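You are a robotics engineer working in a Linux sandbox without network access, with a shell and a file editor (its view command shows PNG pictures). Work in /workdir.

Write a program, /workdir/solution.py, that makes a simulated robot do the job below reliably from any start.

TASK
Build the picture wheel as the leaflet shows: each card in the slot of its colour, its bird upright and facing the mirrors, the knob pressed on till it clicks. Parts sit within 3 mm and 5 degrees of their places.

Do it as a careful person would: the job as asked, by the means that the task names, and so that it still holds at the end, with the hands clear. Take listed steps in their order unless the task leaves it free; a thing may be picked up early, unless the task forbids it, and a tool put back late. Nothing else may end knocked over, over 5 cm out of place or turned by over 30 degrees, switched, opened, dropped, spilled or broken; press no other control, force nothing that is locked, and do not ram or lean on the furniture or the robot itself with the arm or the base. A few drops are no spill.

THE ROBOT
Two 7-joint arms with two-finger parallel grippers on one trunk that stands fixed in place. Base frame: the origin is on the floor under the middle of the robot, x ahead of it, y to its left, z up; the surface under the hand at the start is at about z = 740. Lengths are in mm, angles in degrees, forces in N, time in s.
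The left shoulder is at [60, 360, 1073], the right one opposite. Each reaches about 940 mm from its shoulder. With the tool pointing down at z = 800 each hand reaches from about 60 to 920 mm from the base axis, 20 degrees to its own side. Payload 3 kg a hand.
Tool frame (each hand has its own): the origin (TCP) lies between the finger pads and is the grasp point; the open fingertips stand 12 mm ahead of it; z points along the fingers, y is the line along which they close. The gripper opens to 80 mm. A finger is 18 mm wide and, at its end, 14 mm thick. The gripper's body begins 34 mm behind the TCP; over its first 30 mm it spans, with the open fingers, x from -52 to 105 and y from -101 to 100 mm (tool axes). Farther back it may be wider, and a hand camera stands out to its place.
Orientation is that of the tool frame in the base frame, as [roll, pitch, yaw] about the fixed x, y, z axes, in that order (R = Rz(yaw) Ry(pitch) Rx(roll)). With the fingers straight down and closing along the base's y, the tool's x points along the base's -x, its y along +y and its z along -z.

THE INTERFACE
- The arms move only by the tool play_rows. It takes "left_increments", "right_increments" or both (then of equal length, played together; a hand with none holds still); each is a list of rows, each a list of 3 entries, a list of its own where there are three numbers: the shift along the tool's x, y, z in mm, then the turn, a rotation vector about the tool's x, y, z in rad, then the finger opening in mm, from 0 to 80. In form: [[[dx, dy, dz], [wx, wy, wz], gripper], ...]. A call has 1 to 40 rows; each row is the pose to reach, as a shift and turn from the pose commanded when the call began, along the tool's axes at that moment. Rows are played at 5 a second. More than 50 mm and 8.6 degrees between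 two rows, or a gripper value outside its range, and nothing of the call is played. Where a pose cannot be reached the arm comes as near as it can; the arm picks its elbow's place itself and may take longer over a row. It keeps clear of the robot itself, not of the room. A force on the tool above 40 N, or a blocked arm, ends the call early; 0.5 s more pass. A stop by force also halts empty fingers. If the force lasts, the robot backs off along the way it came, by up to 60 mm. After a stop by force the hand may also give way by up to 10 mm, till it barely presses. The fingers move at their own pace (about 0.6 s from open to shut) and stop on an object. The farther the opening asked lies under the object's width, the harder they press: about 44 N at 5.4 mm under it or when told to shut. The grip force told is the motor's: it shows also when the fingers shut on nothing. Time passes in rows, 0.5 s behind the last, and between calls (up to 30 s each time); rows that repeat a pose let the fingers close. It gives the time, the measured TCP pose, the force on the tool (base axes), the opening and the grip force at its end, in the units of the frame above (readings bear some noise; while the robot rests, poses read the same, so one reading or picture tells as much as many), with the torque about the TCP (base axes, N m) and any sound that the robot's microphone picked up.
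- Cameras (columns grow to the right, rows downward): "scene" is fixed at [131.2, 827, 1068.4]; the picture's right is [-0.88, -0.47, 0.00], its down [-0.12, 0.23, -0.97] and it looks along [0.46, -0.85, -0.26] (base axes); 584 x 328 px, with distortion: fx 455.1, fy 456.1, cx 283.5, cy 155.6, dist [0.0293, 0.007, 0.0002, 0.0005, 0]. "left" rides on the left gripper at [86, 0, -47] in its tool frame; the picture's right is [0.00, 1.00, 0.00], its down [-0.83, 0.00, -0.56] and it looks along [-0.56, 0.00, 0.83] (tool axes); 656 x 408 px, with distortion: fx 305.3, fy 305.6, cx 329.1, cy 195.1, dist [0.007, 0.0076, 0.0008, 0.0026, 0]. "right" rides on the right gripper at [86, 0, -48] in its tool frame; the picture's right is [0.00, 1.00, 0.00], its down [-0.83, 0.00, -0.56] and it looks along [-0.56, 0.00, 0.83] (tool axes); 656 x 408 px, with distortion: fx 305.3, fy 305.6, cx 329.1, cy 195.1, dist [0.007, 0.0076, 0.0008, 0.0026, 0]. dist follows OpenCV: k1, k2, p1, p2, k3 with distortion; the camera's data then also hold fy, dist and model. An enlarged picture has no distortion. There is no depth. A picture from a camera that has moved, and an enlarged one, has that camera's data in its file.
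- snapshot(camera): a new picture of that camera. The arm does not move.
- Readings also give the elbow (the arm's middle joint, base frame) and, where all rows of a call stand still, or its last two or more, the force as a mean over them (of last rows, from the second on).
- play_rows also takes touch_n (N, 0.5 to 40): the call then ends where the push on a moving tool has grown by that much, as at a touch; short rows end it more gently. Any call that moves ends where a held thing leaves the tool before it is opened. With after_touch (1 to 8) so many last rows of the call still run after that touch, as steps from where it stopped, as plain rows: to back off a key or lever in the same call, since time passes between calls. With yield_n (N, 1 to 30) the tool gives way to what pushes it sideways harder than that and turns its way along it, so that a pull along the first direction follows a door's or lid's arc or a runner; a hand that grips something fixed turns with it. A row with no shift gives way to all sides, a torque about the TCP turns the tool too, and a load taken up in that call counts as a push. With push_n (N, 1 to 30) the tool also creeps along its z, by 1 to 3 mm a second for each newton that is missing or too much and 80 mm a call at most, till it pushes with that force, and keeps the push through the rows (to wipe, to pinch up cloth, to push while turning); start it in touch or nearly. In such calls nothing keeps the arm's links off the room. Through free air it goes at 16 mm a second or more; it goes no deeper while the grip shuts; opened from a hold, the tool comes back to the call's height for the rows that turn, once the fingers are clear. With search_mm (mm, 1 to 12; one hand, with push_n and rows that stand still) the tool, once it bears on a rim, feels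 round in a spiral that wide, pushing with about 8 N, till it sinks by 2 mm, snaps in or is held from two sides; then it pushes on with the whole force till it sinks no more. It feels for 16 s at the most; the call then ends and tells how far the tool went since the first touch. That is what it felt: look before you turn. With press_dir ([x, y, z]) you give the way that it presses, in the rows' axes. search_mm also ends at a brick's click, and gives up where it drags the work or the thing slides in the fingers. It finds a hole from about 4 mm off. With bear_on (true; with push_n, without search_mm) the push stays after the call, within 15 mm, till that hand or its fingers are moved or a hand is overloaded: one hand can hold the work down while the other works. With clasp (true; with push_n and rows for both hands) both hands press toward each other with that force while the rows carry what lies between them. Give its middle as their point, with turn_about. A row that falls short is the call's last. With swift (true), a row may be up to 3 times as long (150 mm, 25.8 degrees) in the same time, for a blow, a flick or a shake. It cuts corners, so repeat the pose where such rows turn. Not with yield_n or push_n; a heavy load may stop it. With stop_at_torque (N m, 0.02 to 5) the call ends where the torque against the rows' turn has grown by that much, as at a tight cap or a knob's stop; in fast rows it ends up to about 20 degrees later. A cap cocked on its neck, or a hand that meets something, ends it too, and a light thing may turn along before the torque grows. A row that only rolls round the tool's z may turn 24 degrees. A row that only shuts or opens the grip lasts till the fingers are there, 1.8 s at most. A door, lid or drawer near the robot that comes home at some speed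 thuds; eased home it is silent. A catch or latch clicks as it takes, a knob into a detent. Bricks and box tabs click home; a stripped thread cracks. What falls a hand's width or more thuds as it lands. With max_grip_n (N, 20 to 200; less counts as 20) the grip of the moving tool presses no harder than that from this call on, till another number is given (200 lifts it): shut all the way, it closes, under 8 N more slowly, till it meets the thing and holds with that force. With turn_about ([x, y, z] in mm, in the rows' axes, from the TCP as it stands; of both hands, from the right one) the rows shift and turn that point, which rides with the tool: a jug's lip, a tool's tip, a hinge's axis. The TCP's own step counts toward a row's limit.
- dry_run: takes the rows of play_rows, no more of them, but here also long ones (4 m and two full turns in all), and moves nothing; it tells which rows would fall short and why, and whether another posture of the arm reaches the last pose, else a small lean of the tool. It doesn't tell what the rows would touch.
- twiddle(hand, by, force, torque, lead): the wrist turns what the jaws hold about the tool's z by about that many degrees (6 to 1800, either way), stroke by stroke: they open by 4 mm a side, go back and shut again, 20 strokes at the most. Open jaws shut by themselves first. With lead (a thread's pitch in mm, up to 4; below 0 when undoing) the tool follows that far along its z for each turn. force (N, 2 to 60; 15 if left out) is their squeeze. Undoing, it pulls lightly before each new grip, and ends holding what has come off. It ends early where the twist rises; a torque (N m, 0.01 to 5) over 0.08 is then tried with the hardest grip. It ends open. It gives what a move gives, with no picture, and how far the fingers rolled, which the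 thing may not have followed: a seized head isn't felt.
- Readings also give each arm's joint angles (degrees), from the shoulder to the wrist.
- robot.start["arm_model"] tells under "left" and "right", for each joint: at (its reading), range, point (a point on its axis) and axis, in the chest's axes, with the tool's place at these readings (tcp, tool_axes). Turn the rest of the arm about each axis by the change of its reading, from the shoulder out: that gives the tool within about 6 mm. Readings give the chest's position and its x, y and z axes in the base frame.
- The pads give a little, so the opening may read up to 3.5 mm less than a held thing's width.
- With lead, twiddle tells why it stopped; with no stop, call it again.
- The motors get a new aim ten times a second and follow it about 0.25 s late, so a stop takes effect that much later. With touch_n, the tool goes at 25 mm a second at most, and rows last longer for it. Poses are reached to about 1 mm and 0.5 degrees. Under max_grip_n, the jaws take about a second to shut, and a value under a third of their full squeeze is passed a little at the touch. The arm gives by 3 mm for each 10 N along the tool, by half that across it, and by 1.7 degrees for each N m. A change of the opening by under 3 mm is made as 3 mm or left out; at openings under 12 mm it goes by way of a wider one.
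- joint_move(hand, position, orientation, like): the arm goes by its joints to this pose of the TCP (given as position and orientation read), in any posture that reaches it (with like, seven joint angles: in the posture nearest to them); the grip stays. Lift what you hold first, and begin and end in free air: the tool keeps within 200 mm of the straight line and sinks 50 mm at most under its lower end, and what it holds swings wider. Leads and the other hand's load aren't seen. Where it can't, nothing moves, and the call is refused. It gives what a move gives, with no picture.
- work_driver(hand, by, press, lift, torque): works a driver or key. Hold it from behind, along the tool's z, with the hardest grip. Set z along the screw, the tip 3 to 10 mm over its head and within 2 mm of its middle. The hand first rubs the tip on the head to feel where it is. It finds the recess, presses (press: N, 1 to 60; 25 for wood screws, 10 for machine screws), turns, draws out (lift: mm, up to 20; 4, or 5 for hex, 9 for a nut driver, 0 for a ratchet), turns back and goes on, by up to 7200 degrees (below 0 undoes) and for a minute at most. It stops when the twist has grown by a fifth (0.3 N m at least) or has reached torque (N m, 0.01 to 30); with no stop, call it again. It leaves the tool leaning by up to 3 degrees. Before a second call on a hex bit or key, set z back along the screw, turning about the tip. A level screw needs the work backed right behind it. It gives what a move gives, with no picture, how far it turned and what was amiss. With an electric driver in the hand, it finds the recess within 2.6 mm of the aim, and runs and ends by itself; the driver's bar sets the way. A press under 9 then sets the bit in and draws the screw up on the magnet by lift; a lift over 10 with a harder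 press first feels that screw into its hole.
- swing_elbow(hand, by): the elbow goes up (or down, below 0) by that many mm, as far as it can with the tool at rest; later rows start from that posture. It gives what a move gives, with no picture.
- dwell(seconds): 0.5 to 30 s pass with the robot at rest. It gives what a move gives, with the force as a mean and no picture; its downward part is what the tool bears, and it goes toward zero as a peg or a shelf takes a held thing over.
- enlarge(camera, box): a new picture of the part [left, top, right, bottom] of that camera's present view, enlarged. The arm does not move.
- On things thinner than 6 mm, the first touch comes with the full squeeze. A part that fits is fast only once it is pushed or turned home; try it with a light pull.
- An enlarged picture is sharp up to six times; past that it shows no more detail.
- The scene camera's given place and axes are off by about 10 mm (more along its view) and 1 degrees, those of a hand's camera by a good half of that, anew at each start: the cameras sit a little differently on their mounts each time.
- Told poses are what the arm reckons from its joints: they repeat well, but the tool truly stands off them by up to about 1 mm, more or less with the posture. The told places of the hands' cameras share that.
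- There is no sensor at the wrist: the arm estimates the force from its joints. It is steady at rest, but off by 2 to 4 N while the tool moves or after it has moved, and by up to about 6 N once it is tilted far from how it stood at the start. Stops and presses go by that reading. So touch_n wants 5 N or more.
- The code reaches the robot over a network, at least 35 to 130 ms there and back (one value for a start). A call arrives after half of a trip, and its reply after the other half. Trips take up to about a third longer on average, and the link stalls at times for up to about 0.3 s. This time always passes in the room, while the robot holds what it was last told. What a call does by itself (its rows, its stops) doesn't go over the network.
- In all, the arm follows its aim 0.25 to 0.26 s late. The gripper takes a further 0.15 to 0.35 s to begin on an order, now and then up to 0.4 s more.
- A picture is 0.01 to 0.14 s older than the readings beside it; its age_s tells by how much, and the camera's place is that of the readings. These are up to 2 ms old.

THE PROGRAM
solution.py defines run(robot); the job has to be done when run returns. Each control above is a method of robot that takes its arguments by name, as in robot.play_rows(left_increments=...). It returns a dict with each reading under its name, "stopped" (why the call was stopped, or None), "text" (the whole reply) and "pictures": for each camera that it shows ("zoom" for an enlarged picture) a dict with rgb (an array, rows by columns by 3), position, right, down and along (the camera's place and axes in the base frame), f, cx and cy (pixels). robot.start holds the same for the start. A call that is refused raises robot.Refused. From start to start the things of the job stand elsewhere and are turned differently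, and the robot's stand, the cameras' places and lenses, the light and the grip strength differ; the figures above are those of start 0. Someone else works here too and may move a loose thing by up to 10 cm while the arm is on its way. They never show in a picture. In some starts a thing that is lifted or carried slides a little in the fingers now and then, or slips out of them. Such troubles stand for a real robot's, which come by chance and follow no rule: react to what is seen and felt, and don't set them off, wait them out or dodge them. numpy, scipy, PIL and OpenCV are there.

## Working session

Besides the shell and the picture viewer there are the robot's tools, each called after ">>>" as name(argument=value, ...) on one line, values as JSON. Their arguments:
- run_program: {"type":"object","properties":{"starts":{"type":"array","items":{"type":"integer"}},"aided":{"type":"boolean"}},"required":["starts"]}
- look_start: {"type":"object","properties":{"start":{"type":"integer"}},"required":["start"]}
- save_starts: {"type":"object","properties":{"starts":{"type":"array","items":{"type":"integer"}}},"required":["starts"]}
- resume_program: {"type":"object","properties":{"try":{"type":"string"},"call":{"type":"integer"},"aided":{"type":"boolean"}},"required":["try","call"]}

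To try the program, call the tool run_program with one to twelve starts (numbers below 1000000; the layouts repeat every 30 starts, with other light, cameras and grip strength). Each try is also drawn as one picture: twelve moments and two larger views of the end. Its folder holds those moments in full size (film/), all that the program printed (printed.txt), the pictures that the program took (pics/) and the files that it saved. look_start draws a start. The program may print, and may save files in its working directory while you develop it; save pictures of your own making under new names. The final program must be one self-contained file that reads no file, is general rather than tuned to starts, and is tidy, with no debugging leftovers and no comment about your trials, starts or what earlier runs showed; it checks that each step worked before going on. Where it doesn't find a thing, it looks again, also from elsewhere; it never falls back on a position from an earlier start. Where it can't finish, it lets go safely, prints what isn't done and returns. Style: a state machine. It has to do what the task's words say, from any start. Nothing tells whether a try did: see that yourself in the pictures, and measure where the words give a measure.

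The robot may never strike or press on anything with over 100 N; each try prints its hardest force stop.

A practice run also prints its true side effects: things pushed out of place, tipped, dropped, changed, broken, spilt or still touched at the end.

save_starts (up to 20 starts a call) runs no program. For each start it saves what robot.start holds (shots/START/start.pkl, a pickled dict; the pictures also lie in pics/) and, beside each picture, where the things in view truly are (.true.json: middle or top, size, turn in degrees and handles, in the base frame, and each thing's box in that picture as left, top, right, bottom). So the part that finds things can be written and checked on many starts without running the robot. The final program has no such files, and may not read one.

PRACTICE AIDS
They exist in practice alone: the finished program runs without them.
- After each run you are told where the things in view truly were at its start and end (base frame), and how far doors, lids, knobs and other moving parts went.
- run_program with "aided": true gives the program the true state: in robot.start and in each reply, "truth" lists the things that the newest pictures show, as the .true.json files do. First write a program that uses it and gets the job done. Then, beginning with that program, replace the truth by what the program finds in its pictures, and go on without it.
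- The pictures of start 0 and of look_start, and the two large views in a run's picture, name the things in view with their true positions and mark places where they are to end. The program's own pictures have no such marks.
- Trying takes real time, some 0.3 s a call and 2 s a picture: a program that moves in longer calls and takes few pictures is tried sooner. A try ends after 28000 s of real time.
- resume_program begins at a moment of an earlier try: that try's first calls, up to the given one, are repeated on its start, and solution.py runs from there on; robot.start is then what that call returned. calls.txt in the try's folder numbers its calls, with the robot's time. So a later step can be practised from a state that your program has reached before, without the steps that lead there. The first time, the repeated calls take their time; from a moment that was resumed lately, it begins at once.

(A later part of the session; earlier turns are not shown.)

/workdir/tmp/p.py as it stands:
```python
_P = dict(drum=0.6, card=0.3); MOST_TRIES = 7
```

```bash
cd /workdir && cat src/c_parts.py src/g_scene.py; cat tmp/stop.py; cat dev/sum.py; cat dev/tr.sh
```

```text
# Each part's z is its axis. Bearing and knob have their origin in the middle, the others at the foot.
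# A card's x points out of its picture, the knob's hole opens toward -z, and the red slot lies at +x.
TIP_HEIGHT, SLOT_RADIUS, DISC, SLOT_DEPTH, CARD_HEIGHT = 119.0, 70.0, 6.0, 9.0, 52.0
SEAT = {"bearing": 35.0, "platter": 40.0, "drum": 46.0, "knob": 121.0}
UNDERSIDE = {"bearing": 5.0, "knob": 11.0}
BOARD = 8.0

TIP = Shape(lathe((3, 109), (3, 118), (2, TIP_HEIGHT), sides=24), "any")
SPINDLE = [Shape(lathe((4, 30), (4, 109), sides=24), "any"), TIP]
SLOTS = [pose(axes=turn(Z, -45 * k)) @ pose((SLOT_RADIUS, 0, DISC), turn(Z, 180)) for k in range(8)]
SLOT_BLOCK = box((-6.8, 6.8), (-23.5, 23.5), (0, SLOT_DEPTH))
HOLDER = Shape(box((-5.5, 5.5), (-23.5, 23.5), (0, SLOT_DEPTH)))
MODELS = {
    "foot": [Shape(lathe((59.8, 0), (60, 1), (60, 8), (55, 11.8)), "wood"), Shape(lathe((17, 12), (17, 30)))] + SPINDLE,
    "bearing": [Shape(lathe((13.4, -5), (14, -4.4), (14, 4.4), (13.4, 5)), "brass"),
                Shape(ring(5.4, 5, 32), "any", Z), Shape(ring(5.4, -5, 32), "any", -Z)],
    "platter": [Shape(octagon((15, DISC), (15, 28))), Shape(lathe((85, 0), (85, 5), (84, DISC)), "dark")]
               + [Shape(carry(slot, SLOT_BLOCK), "vivid") for slot in SLOTS],
    "drum": [Shape(octagon((33.3, 3.2), (33.3, 46.7))), Shape(octagon((34, 46.7), (34, 50)), "dark"),
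             Shape(lathe((12.9, 50), (12.9, 61.3), (12.2, 62)), "brass"), Shape(octagon((33.9, 0.05), (33.9, 3.2)), "any"),
             Shape(octagon((16.4, 0)), "dark", -Z)],
    "knob": [Shape(sphere(11.98), "ball")],
}
for _colour in COLOURS:
    MODELS[_colour] = [Shape(box((-1.5, 1.5), (-19.9, 19.9), (0.05, CARD_HEIGHT - 0.05)), _colour, None, False),
                       Shape(box((1.6,), (-17.15, 17.15), (12.9, 49.05)), "pale", X, False),
                       Shape(box((-1.5, 1.6), (-19.9, 19.9), (CARD_HEIGHT,)), _colour, Z, True),
                       *(Shape(box((-1.5, 1.6), (y,), (0, CARD_HEIGHT)), _colour, np.sign(y) * Y, True) for y in (-20, 20))]
MIDDLE = {"foot": 59.0, "bearing": 0.0, "platter": 10.0, "drum": 45.0, "knob": 0.0, **dict.fromkeys(COLOURS, 28.0)}
EXTENT = {"foot": 75.0, "bearing": 24.0, "platter": 92.0, "drum": 52.0, "knob": 21.0, **dict.fromkeys(COLOURS, 38.0)}

PALM = [Shape(box((-23, 23), (-102, 102), (-34, -100))), Shape(box((-53, -28), (-22, 22), (-44, -90))),
        Shape(box((66, 106), (-17, 17), (-29, -68))), Shape(box((20, 75), (-10, 10), (-46, -85))),
        Shape(lathe((52, -95), (60, -260), sides=8))]


@functools.lru_cache(maxsize=64)
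def fingers(opening):
    inner = opening / 2
    pad = box((-9.5, 9.5), (inner - 0.3, inner + 14), (-9, 12))
    shank = np.vstack([box((-10.5, 10.5), (inner + 6, inner + 16), (-9,)), box((-12, 12), (inner + 6, inner + 32), (-34,))])
    return [Shape(points * (1, side, 1)) for side in (1, -1) for points in (pad, shank)]


# For each part: the height of the grasp point in its frame, and the force of the grip.
GRIPS = {"bearing": (8.5, 30), "platter": (25, 50), "drum": (46, 40), "knob": (7.0, 60), **dict.fromkeys(COLOURS, (47, 30))}
CARD_FLIPS = [pose(Z * CARD_HEIGHT / 2, axes) @ pose(-Z * CARD_HEIGHT / 2) for axes in (np.eye(3), turn(X, 180), turn(Y, 180), turn(Z, 180))]


def grips(name):
    """Ways to take a part other than the knob, as poses of the tool in its frame."""
    height = GRIPS[name][0]
    if name in COLOURS:
        for flip in CARD_FLIPS:
            yield flip @ pose(Z * height, tool_axes(-90))
            yield from (flip @ pose(Z * 22, turn(X, 90)) @ pose(Z * 15, tool_axes(yaw)) for yaw in (90, -90))
            for (z, spin), pitch in itertools.product(((18, 0), (18, 180), (26, 90)), (0, 14, -22, -42)):
                tips = pose((2, 0, z), turn(X, spin) @ tool_axes(0, 90 + pitch))
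                yield flip @ tips @ pose((-7 * np.sign(pitch), 0, -11.8))
        return
    for end in [pose()] + [pose(Z * 50, turn(X, 180))] * (name == "drum"):
        for yaw, pitch in itertools.product(range(0, 360, 5 if name == "bearing" else 45), (0, 12, -12, 24, -24)):
            yield end @ pose(Z * (height + abs(pitch) / 8 * (name != "drum")), tool_axes(yaw, pitch))
            if name == "drum" and abs(pitch) < 20:
                yield end @ pose(Z * 13, tool_axes(yaw, 90 + pitch)) @ pose(-Z * 8)


def span(name, hold):
    """The width of a part between the fingers, and the opening with which they go round it."""
    width = float(np.ptp(carry(hold, MODELS[name][0].points)[:, 1]))
    return width, min(80.0, width + 14)


def by_edges(name, hold):
    return name in COLOURS and abs(hold[1, 0]) < 0.7


def lean(hold):
    """How far a tool is from pointing down the axis of what it holds."""
    return angle(hold[:3, 2], -Z)


def middle_of(name, at):
    return carry(at, Z * MIDDLE[name])


def lowest(shapes, at):
    return min(carry(at, shape.points)[:, 2].min() for shape in shapes)


def cloud(shapes, at):
    """Points a few millimetres apart on the edges and faces of solid shapes."""
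    parts = []
    for shape in shapes:
        if shape.planes is not None:
            if shape.cloud is None:
                corners = shape.points[ConvexHull(shape.points).simplices]
                steps = int(np.clip(np.ptp(shape.points, axis=0).max() / 4, 2, 60))
                mixes = np.array([(i, j, steps - i - j) for i in range(steps + 1) for j in range(steps + 1 - i)]) / steps
                points = np.vstack([shape.points, (mixes @ corners).reshape(-1, 3)])
                cell = max(3.0, np.ptp(shape.points, axis=0).max() / 35)
                shape.cloud = points[np.unique(np.round(points / cell), axis=0, return_index=True)[1]]
            parts.append(shape.cloud)
    return carry(at, np.vstack(parts))


def clearance(shapes, at, points):
    """Roughly how far these solids, at a pose, stay from a cloud of points."""
    local = carry(inverse(at), points)
    least = 50.0
    for shape in shapes:
        near = local[np.all((local > shape.points.min(axis=0) - 50) & (local < shape.points.max(axis=0) + 50), axis=1)]
        if len(near) and shape.planes is not None:
            least = min(least, (near @ shape.planes[:, :3].T + shape.planes[:, 3]).max(axis=1).min())
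    return least


# ---------------------------------------------------------------- what is known of the table

# For each kind of thing: the height and the radius of its patch of colour, seen from above.
PATCH = {"foot": (8, 58), "platter": (14, 58), "drum": (56, 32), "bearing": (12, 14), "knob": (15, 12),
         **dict.fromkeys(COLOURS, (40, 24))}
FALLEN = (15, 15, 15, 12, 12, 12)


class Scene:
    """The poses last measured, and what has been built so far. The foot's yaw is the platter's."""

    def __init__(self):
        self.table, self.corners, self.leaflet = 740.0, np.zeros((0, 2)), None
        self.at, self.holders, self.built = {}, {}, []
        self.wheel_shapes = list(MODELS["foot"])

    @staticmethod
    def on_foot(name):
        """A part's place in the frame of the foot."""
        if name in COLOURS:
            return pose(Z * SEAT["platter"]) @ SLOTS[COLOURS.index(name)]
        return pose(Z * SEAT[name])

    def seat(self, name):
        return self.at["foot"] @ self.on_foot(name)

    def set_built(self, names):
        self.built = list(names)
        self.wheel_shapes = MODELS["foot"] + [shape.moved(self.on_foot(name), name == "platter" or shape.mark == "brass")
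                                              for name in self.built for shape in MODELS[name]]

    def wheel(self, slack=0.0):
        """The foot with all that is built on it."""
        at = pose((*self.at["foot"][:2, 3], self.table), turn(Z, bearing_of(self.at["foot"][:3, 0])))
        return Body(self.wheel_shapes, at, (slack, slack, slack / 3, 0.15, 0.15, 2 * slack * ("platter" in self.built)))

    def shapes(self, name):
        return self.wheel_shapes if name == "foot" else MODELS[name] + [HOLDER] * (name in COLOURS)

    def bodies(self, but=None):
        found = [Body(self.shapes(name), at) for name, at in self.at.items() if name != but and name not in self.built]
        return found + [self.leaflet] * (self.leaflet is not None)

    def obstacles(self, but=None):
        bodies = self.bodies(but) + [Body([HOLDER], at) for name, at in self.holders.items() if name != but]
        return np.vstack([cloud(body.shapes, body.pose) for body in bodies] + [np.zeros((1, 3))])

    def over_table(self, view):
        """Adds what a view shows of the table to its known corners, and marks the pixels that look onto it."""
        green, _, places = from_above(view, stain("table", view.rgb), self.table, 5.0)
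        points = np.vstack([self.corners, places[cv2.morphologyEx(np.uint8(green > 0.9), cv2.MORPH_OPEN, np.ones((7, 7), np.uint8)) > 0, :2]])
        pixels = np.stack(np.meshgrid(*map(np.arange, view.size)), axis=-1)
        if len(points) < 3:
            return np.ones(pixels.shape[:2], bool)
        hull = ConvexHull(points)
        self.corners = points[hull.vertices]
        return (view.on_level(pixels, self.table)[..., :2] @ hull.equations[:, :2].T + hull.equations[:, 2]).max(axis=-1) < 3

    def lies(self, name, spot):
        """The ways in which a thing may lie near a spot, as bodies to be fitted."""
        if name == "foot":
            height, slack = 0, (12, 12, 3, 0.1, 0.1, 8)
            ways = [turn(Z, yaw) for yaw in ((0, 15, 30) if "platter" in self.built else (0,))]
        elif name == "knob":
            height, slack, ways = 16, (12, 12, 6, 0, 0, 0), [np.eye(3)]
        elif name == "bearing":
            height, slack = 11, (12, 12, 6, 15, 15, 0)
            ways = [np.eye(3)] + [turn(toward(heading), 35) for heading in range(0, 360, 60)]
        elif name in COLOURS:
            height, slack, ways = BOARD, (15, 15, 0.7, 1, 2, 12), [turn(Z, yaw) for yaw in (172, 188)]
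        else:
            tilt = 7 if name == "drum" else 2
            height, slack, ways = 5, (12, 12, 4, tilt, tilt, 10), [turn(Z, yaw) for yaw in (0, 11, 22, 34)]
        return [Body(self.shapes(name), pose((*spot[:2], self.table + height), axes), slack) for axes in ways]

    def falls(self, name, centre):
        """The ways in which a card or the drum may have fallen, with its centre at a point."""
        if name == "drum":
            ways = [turn(Z, yaw) @ turn(Y, 90) for yaw in range(0, 360, 20)] + [turn(Z, yaw) @ turn(Y, 180) for yaw in (0, 15, 30)]
        else:
            ways = [turn(Z, yaw) @ turn(Y, tilt) for yaw in range(0, 360, 20) for tilt in (-90, -55, 55, 90) if tilt < 90 or yaw < 180]
        return [Body(MODELS[name], pose(centre, axes) @ pose(-Z * 26), FALLEN) for axes in ways]

    def recognise(self, views, name, bodies, reach):
        """The best fit of any of these bodies to the views."""
        among = self.bodies(but=name)
        best = max((fit(views, [body], reach, among, rounds=4) for body in bodies), key=lambda body: body.quality ** 2 * body.support)
        fit(views, [best], 1.5, among, loose=0.4, rounds=4)
        if name == "platter" or (name == "foot" and "platter" in self.built):
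            lift = self.on_foot("platter") if name == "foot" else pose()
            platter = Body(MODELS["platter"], best.pose @ lift)
            best.quality *= red_first(views, platter, among + [best]) > 0.3
            best.pose = platter.pose @ inverse(lift)
        return best

    def recognise_loose(self, views, name, bodies, reach):
        """Like recognise, but a fit that rests on few edges, or sinks into the table or the wheel, is worth nothing."""
        body = self.recognise(views, name, bodies, reach)
        depth = self.table - lowest(body.shapes, body.pose)
        if name in COLOURS:
            solid = [shape for shape in self.wheel_shapes if shape.mark != "vivid"]
            depth = max(depth, -clearance(solid, self.at["foot"], cloud(body.shapes, body.pose)))
        body.quality *= body.support > 20 * len(views) and depth < (2.9 if self.built and len(views) > 1 else 12)
        return body

    def identify(self, views, name, rough, reach):
        """The thing near a rough pose, as it usually stands or else as it may have fallen."""
        usual = self.lies(name, rough[:3, 3])
        may_fall = name in COLOURS + ("drum",)
        if not may_fall or angle(rough[:3, 2], Z) < 20:
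            usual.append(Body(usual[0].shapes, rough, usual[0].slack))
        body = self.recognise_loose(views, name, usual, reach)
        if may_fall and body.quality < 0.7:
            flips = CARD_FLIPS if name in COLOURS else [pose(), pose(Z * 50, turn(X, 180))]
            ways = self.falls(name, carry(rough, Z * 26)) + [Body(MODELS[name], rough @ flip, FALLEN) for flip in flips]
            fallen = self.recognise_loose(views, name, ways, 1.5 * reach)
            body = fallen if fallen.quality > body.quality + 0.1 else body
        return body

    def sightings(self, view, name, fallen=False):
        """What may be the thing in a wide view, the likeliest first."""
        kind = "platter" if name == "foot" and "platter" in self.built else name
        height, radius = PATCH[kind]
        level = self.table + height + (SEAT["platter"] if kind != name else 0)
        if name in COLOURS and "platter" in self.built:
            alike = [Body([Shape(SLOT_BLOCK)], self.seat(name))] + [self.leaflet] * (self.leaflet is not None)
        else:
            alike = [body for body in self.bodies(but=name) if HOLDER not in body.shapes]
        found = []
        for spot in spots_of(view, kind, level, radius, 4, self.over_table(view) & ~covered(view, alike)):
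            found.append(self.recognise([view], name, self.lies(name, spot), 16))
            if fallen and found[-1].quality < 0.7 and name in COLOURS + ("drum",):
                on_wheel = np.linalg.norm((spot - self.at["foot"][:3, 3])[:2]) < 100
                for rest in (36,) if name == "drum" else (6, 65)[:1 + on_wheel]:
                    found.append(self.recognise_loose([view], name, self.falls(name, view.on_level(view.project(spot), self.table + rest)), 20))
        return sorted((body for body in found if body.quality > 0.3), key=lambda body: -body.quality)

    def seated_fit(self, views, name):
        """The part as the views show it, in its place on the wheel or caught a little above it."""
        built = self.built
        self.set_built([each for each in built if each != name])
        wheel = fit(views, [self.wheel(1.5)], 4, self.bodies(but="foot") + [Body(MODELS[name], self.seat(name))], loose=0.6)
        if wheel.quality > GOOD:
            self.at["foot"] = wheel.pose
        seat = self.seat(name)
        if name in COLOURS:
            home = [Body(MODELS[name], seat @ pose(axes=turn(Y, lean)), (0.4, 0.8, 0.5, 1, 2, 1)) for lean in (0, -5, 5)]
            high = [Body(MODELS[name], shifted(seat, Z * up), (1.5, 2, 2, 4, 3, 3)) for up in (4, 9)]
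        else:
            turns = [turn(Z, yaw) for yaw in {"platter": (0, 15, 30), "drum": (0, 15, 30)}.get(name, (0,))]
            tilt, spin = (0, 0) if name == "knob" else (1.5, 6)
            home = [Body(MODELS[name], seat @ pose(axes=each), (0.7, 0.7, 2, tilt, tilt, spin)) for each in turns]
            high = [Body(MODELS[name], seat @ pose(Z * up, each), (1.5, 1.5, 5, 2 * tilt, 2 * tilt, spin))
                    for up in {"knob": (5, 10), "drum": (11, 22, 50)}.get(name, (15, 30, 45, 60, 75)) for each in turns]
        part = self.recognise(views, name, home, 3)
        if part.quality < 0.7:
            other = self.recognise(views, name, high, 6)
            part = other if other.quality > part.quality + 0.08 else part
        self.set_built(built)
        return part

    def is_seated(self, name, part):
        off = carry(inverse(self.seat(name)), part.place)
        upright = name == "knob" or angle(part.pose[:3, 2], Z) < (8 if name in COLOURS else 4)
        return part.quality > GOOD and upright and np.hypot(*off[:2]) < 2.5 and off[2] < 2.2


_ns = Job.next_step
Job.next_step = lambda s: None if globals().get('_STOP', 'knob') in s.scene.built or s.tries.get(globals().get('_STOP'), 0) > 4 else _ns(s)
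"""sum.py NNN : short summary of all tries of a batch (troubles, force stops, final truth check when aided)"""
import sys,glob,pickle,re,numpy as np
C='red orange yellow green teal blue purple pink'.split()
wrap=lambda d,p=360:(d+p/2)%p-p/2
for d in sorted(glob.glob(f'/workdir/runs/{sys.argv[1]}_start*'),key=lambda x:int(x.split('start')[-1])):
    try: L=pickle.load(open(d+'/rec.pkl','rb'))
    except Exception as e: print(d,e); continue
    T={}
    for e in L:
        if isinstance(e[2],dict):
            for t in e[2].get('truth') or []: T[t['name']]=t
    o=''
    if T:
        try:
            f=np.array(T['walnut wheel foot']['centre']); py=T['slotted platter']['yaw']; w=[0,0,0]
            for k,c in enumerate(C):
                t=T[c+' bird card']; az=np.radians(py+90-45*k)
                w=np.maximum(w,[np.linalg.norm(np.array(t['centre'])-[f[0]+70*np.cos(az),f[1]+70*np.sin(az),812]),abs(wrap(t['yaw']-py+45*k)),t['tilt']])
            o='cards off %.1f yaw %.0f tilt %.0f | drum %.0f z%.0f | knob z%.0f'%(*w,wrap(T['mirror drum']['yaw']-py,45),T['mirror drum']['centre'][2],T['ball knob']['centre'][2])
        except KeyError as e: o='? %s'%e
    tr=open(d+'/trace.txt').read()
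    n=lambda p:len(re.findall(p,tr))
    print('==',d.split('/')[-1],'t=%.0f'%[e[2]['clock'] for e in L if isinstance(e[2],dict) and 'clock' in e[2]][-1],o,'| elbow',n('  elbow'),'short',n('out of reach'),'feel',n('  pushed'),'setdown',n(r'\[set_down'),'str',n('straightened'),'tw',n('twisted'))
    for l in tr.split('\n'):
        if 'TROUBLE' in l or 'REFUSED' in l or 'Error' in l or 'left the tool' in l or ('heard' in l and 'heard: snap' not in l) or 'above 40' in l or 'blocked' in l: print('   ',re.sub(r'np.float64|\s+',' ',l)[:170])
#!/bin/bash
# tr.sh RUN [grep pattern]
sed -E 's/the force on the tool changed by as much as was asked.*/TOUCH/; s/np.float64\(([0-9.]+)\)/\1/g; s/ +/ /g; s/tilt //g' /workdir/runs/$1/trace.txt | cut -c1-${W:-200}
```

```bash
cd /workdir && echo "_STOP='bearing'" > tmp/p.py && python dev/build.py 030_start2@60@check tmp/p.py tmp/stop.py
```

```text
resume at (60, 'check')
1952 lines
```

>>> resume_program(try="030_start2", call=60, aided=true)

```text
start 2: the program ran to its end; ended at 161 s after 30 calls; force stops 0; side effects: none; picture: runs/031_start2/film.png
truly, at the start (base frame, mm): walnut wheel foot middle [454.0, 73.0, 799.0], turned 107.0 degrees; brass bearing middle [451.0, 318.0, 753.0], turned -44.0 degrees; slotted platter middle [615.0, 326.0, 762.0], turned -47.0 degrees; mirror drum middle [694.0, -70.0, 775.0], turned -140.0 degrees; red bird card middle [567.0, -186.0, 774.0], turned -91.0 degrees; orange bird card middle [496.0, -239.0, 774.0], turned -91.0 degrees; yellow bird card middle [565.0, -294.0, 774.0], turned -91.0 degrees; green bird card middle [497.0, -131.0, 774.0], turned -91.0 degrees; teal bird card middle [495.0, -293.0, 774.0], turned -91.0 degrees; blue bird card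 middle [566.0, -240.0, 774.0], turned -91.0 degrees; purple bird card middle [497.0, -185.0, 774.0], turned -91.0 degrees; pink bird card middle [567.0, -132.0, 774.0], turned -91.0 degrees; ball knob middle [717.0, -301.0, 759.0], turned -5.0 degrees; bird card board middle [591.0, -213.0, 748.0], turned -91.0 degrees; platter board middle [580.0, 327.0, 750.0], turned -92.0 degrees
truly, at the end (base frame, mm): walnut wheel foot middle [454.0, 73.0, 799.0], turned 107.0 degrees; brass bearing middle [454.0, 73.0, 775.0], turned 45.0 degrees; slotted platter middle [615.0, 326.0, 762.0], turned -47.0 degrees; mirror drum middle [694.0, -70.0, 775.0], turned -140.0 degrees; red bird card middle [567.0, -186.0, 774.0], turned -91.0 degrees; orange bird card middle [496.0, -239.0, 774.0], turned -91.0 degrees; yellow bird card middle [565.0, -294.0, 774.0], turned -91.0 degrees; green bird card middle [497.0, -131.0, 774.0], turned -91.0 degrees; teal bird card middle [495.0, -293.0, 774.0], turned -91.0 degrees; blue bird card middle [566.0, -240.0, 774.0], turned -91.0 degrees; purple bird card middle [497.0, -185.0, 774.0], turned -91.0 degrees; pink bird card middle [567.0, -132.0, 774.0], turned -91.0 degrees; ball knob middle [717.0, -301.0, 759.0], turned -5.0 degrees; bird card board middle [591.0, -213.0, 748.0], turned -91.0 degrees; platter board middle [580.0, 327.0, 750.0], turned -92.0 degrees
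bearing: it does not sit right
bearing: it does not sit right
calls 31 clock 160.6 cpu 1
```

```bash
cd /workdir && W=170 dev/tr.sh 031_start2; W=170 dev/tr.sh 030_start2 | sed -n 1,30p
```

```text
[check bearing] #0 t=0
 at seat bearing q 0.96 off [0.3 0.4 6.4] lean 2.2 yaw 3.9 ERR [ 0.7 1.6 -1.8] 2/2 
[push_down bearing] #3 t=104
 elbow right [50.3, -12.3, -23.9, 145.5, -7.0, 46.1, -58.2] -> [26.8, -11.1, -0.4, 145.6, 0.0, 45.7, -63.5]
 lower left -0.2 F [1.1, -1.9, 4.3]
 #11 left [455.6, 67.4, 799.9] F [0.0, 0.6, 4.1] w 14.7 stopped in row 9 (left hand): TOUCH
 #12 left [456.5, 67.4, 799.8] F [1.3, -1.4, 5.3] w 14.7 stopped in row 5 (left hand): TOUCH
 lower left 9.3 F [1.3, -1.4, 5.3]
[check bearing] #13 t=126
 at seat bearing q 0.96 off [-0.4 0.1 5.8] lean 5.5 yaw 3.1 ERR [ 0.3 1.4 -1.4] 5/6 
[push_down bearing] #17 t=136
 lower left 0.7 F [-1.9, -0.8, 4.1]
 lower left 3.4 F [-0.5, -0.3, 12.7]
[check bearing] #26 t=153
 at seat bearing q 0.89 off [-0.5 -0.1 -0.5] lean 0.4 yaw -2.5 ERR [ 0.1 1.1 -1.7] 0/0 
[survey foot] #0 t=0
 elbow right [18.0, 13.5, 31.5, 117.2, -9.1, 51.7, 54.7] -> [53.3, 11.6, -5.3, 117.5, 1.5, 51.1, 47.0]
 elbow right [75.2, -3.9, -47.8, 144.2, -4.2, 38.6, -59.2] -> [27.4, -2.7, 0.5, 144.5, -0.3, 38.0, -62.0]
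 calibrated right [ 96.2 -1.6 -51. ] [453.8 74.6 738.9] ERR [-0.2 1.5 -0.6] 0/0 q 0.95
 elbow left [27.0, -12.7, -18.7, 155.2, -7.5, 37.0, -75.1] -> [15.7, -12.3, -6.8, 155.2, -2.9, 36.9, -78.6]
 calibrated left [ 87.4 4.4 -52.6] [452.9 73.4 738.7] ERR [-1.1 0.3 -0.8] 0/0 q 0.93
[locate bearing] #35 t=60
 measure bearing True [451. 319. 751.7] ERR [ 0. 1. -1.3] 1/0 q 0.93
[grasp bearing] #40 t=72
 grasp at left [451.1 318.9 760.2] yaw -100 lean 1 cost 0
 lower left -0.0 F [-0.8, -1.9, 4.1]
 took left 26.7 [-0.8, -2.6, 5.8] [8.8, 20.1, -1.6, 154.6, 3.0, 5.1, -96.1]
[aim bearing] #49 t=85
 load moved 0.8 hold [ 0.2 -0.5 7.9] lean 0.3 REL [-0.3 -0.9 0.2] q [0.99, 0.96]
[insert bearing] #53 t=93
 lower left -0.3 F [-0.8, -0.4, 2.4]
[check bearing] #60 t=103
 at seat bearing q 0.93 off [-0.2 0.3 6.8] lean 2.2 yaw -4.2 ERR [ 0.4 1.6 -1.3] 2/2 
[push_down bearing] #63 t=104
 #65 left [426.3, 92.8, 833.5] F [0.4, -0.3, 2.1] w 14.7 left hand out of reach, approached as far as the arm can: row 14 (row 14: joint 5 at its end (1 is at the shoulde
 #66 left [426.9, 93.3, 832.8] F [-1.4, -1.6, 3.7] w 14.7 left hand out of reach, approached as far as the arm can: row 1 (row 1: joint 5 at its end (1 is at the shoulder
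 #67 left [431.6, 90.2, 828.1] F [-0.4, -0.2, 2.2] w 14.7 left hand out of reach, approached as far as the arm can: row 2 (row 2: joint 5 at its end (1 is at the shoulder
 #68 left [431.8, 89.6, 827.3] F [0.1, 0.4, 1.8] w 14.7 left hand out of reach, approached as far as the arm can: row 1 (row 1: joint 5 at its end (1 is at the shoulder);
 #69 left [432.1, 89.5, 827.2] F [-0.3, -1.5, 1.9] w 14.7 left hand out of reach, approached as far as the arm can: row 1 (row 1: joint 5 at its end (1 is at the shoulder
 #70 left [433.0, 89.5, 825.8] F [0.6, -0.4, 2.2] w 14.7 left hand out of reach, approached as far as the arm can: row 1 (row 1: joint 5 at its end (1 is at the shoulder)
 #71 left [436.2, 86.6, 823.3] F [0.0, -0.3, 1.7] w 14.7 left hand out of reach, approached as far as the arm can: row 2 (row 2: joint 5 at its end (1 is at the shoulder)
 lower left 22.6 F [0.0, -0.3, 1.7]
[check bearing] #72 t=123
 elbow left [-59.7, 63.4, 97.4, 143.9, -68.1, 72.6, -133.3] -> [58.3, -7.4, -22.7, 149.6, -4.6, 37.5, -176.4]
 at seat bearing q 0.94 off [-0.3 0.3 6.8] lean 2.2 yaw -3.8 ERR [ 0.4 1.6 -1.4] 2/2 
```

```bash
cd /workdir && python dev/build.py && rm -rf src_bak4 && cp -r src src_bak4
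```

```text
1944 lines
```

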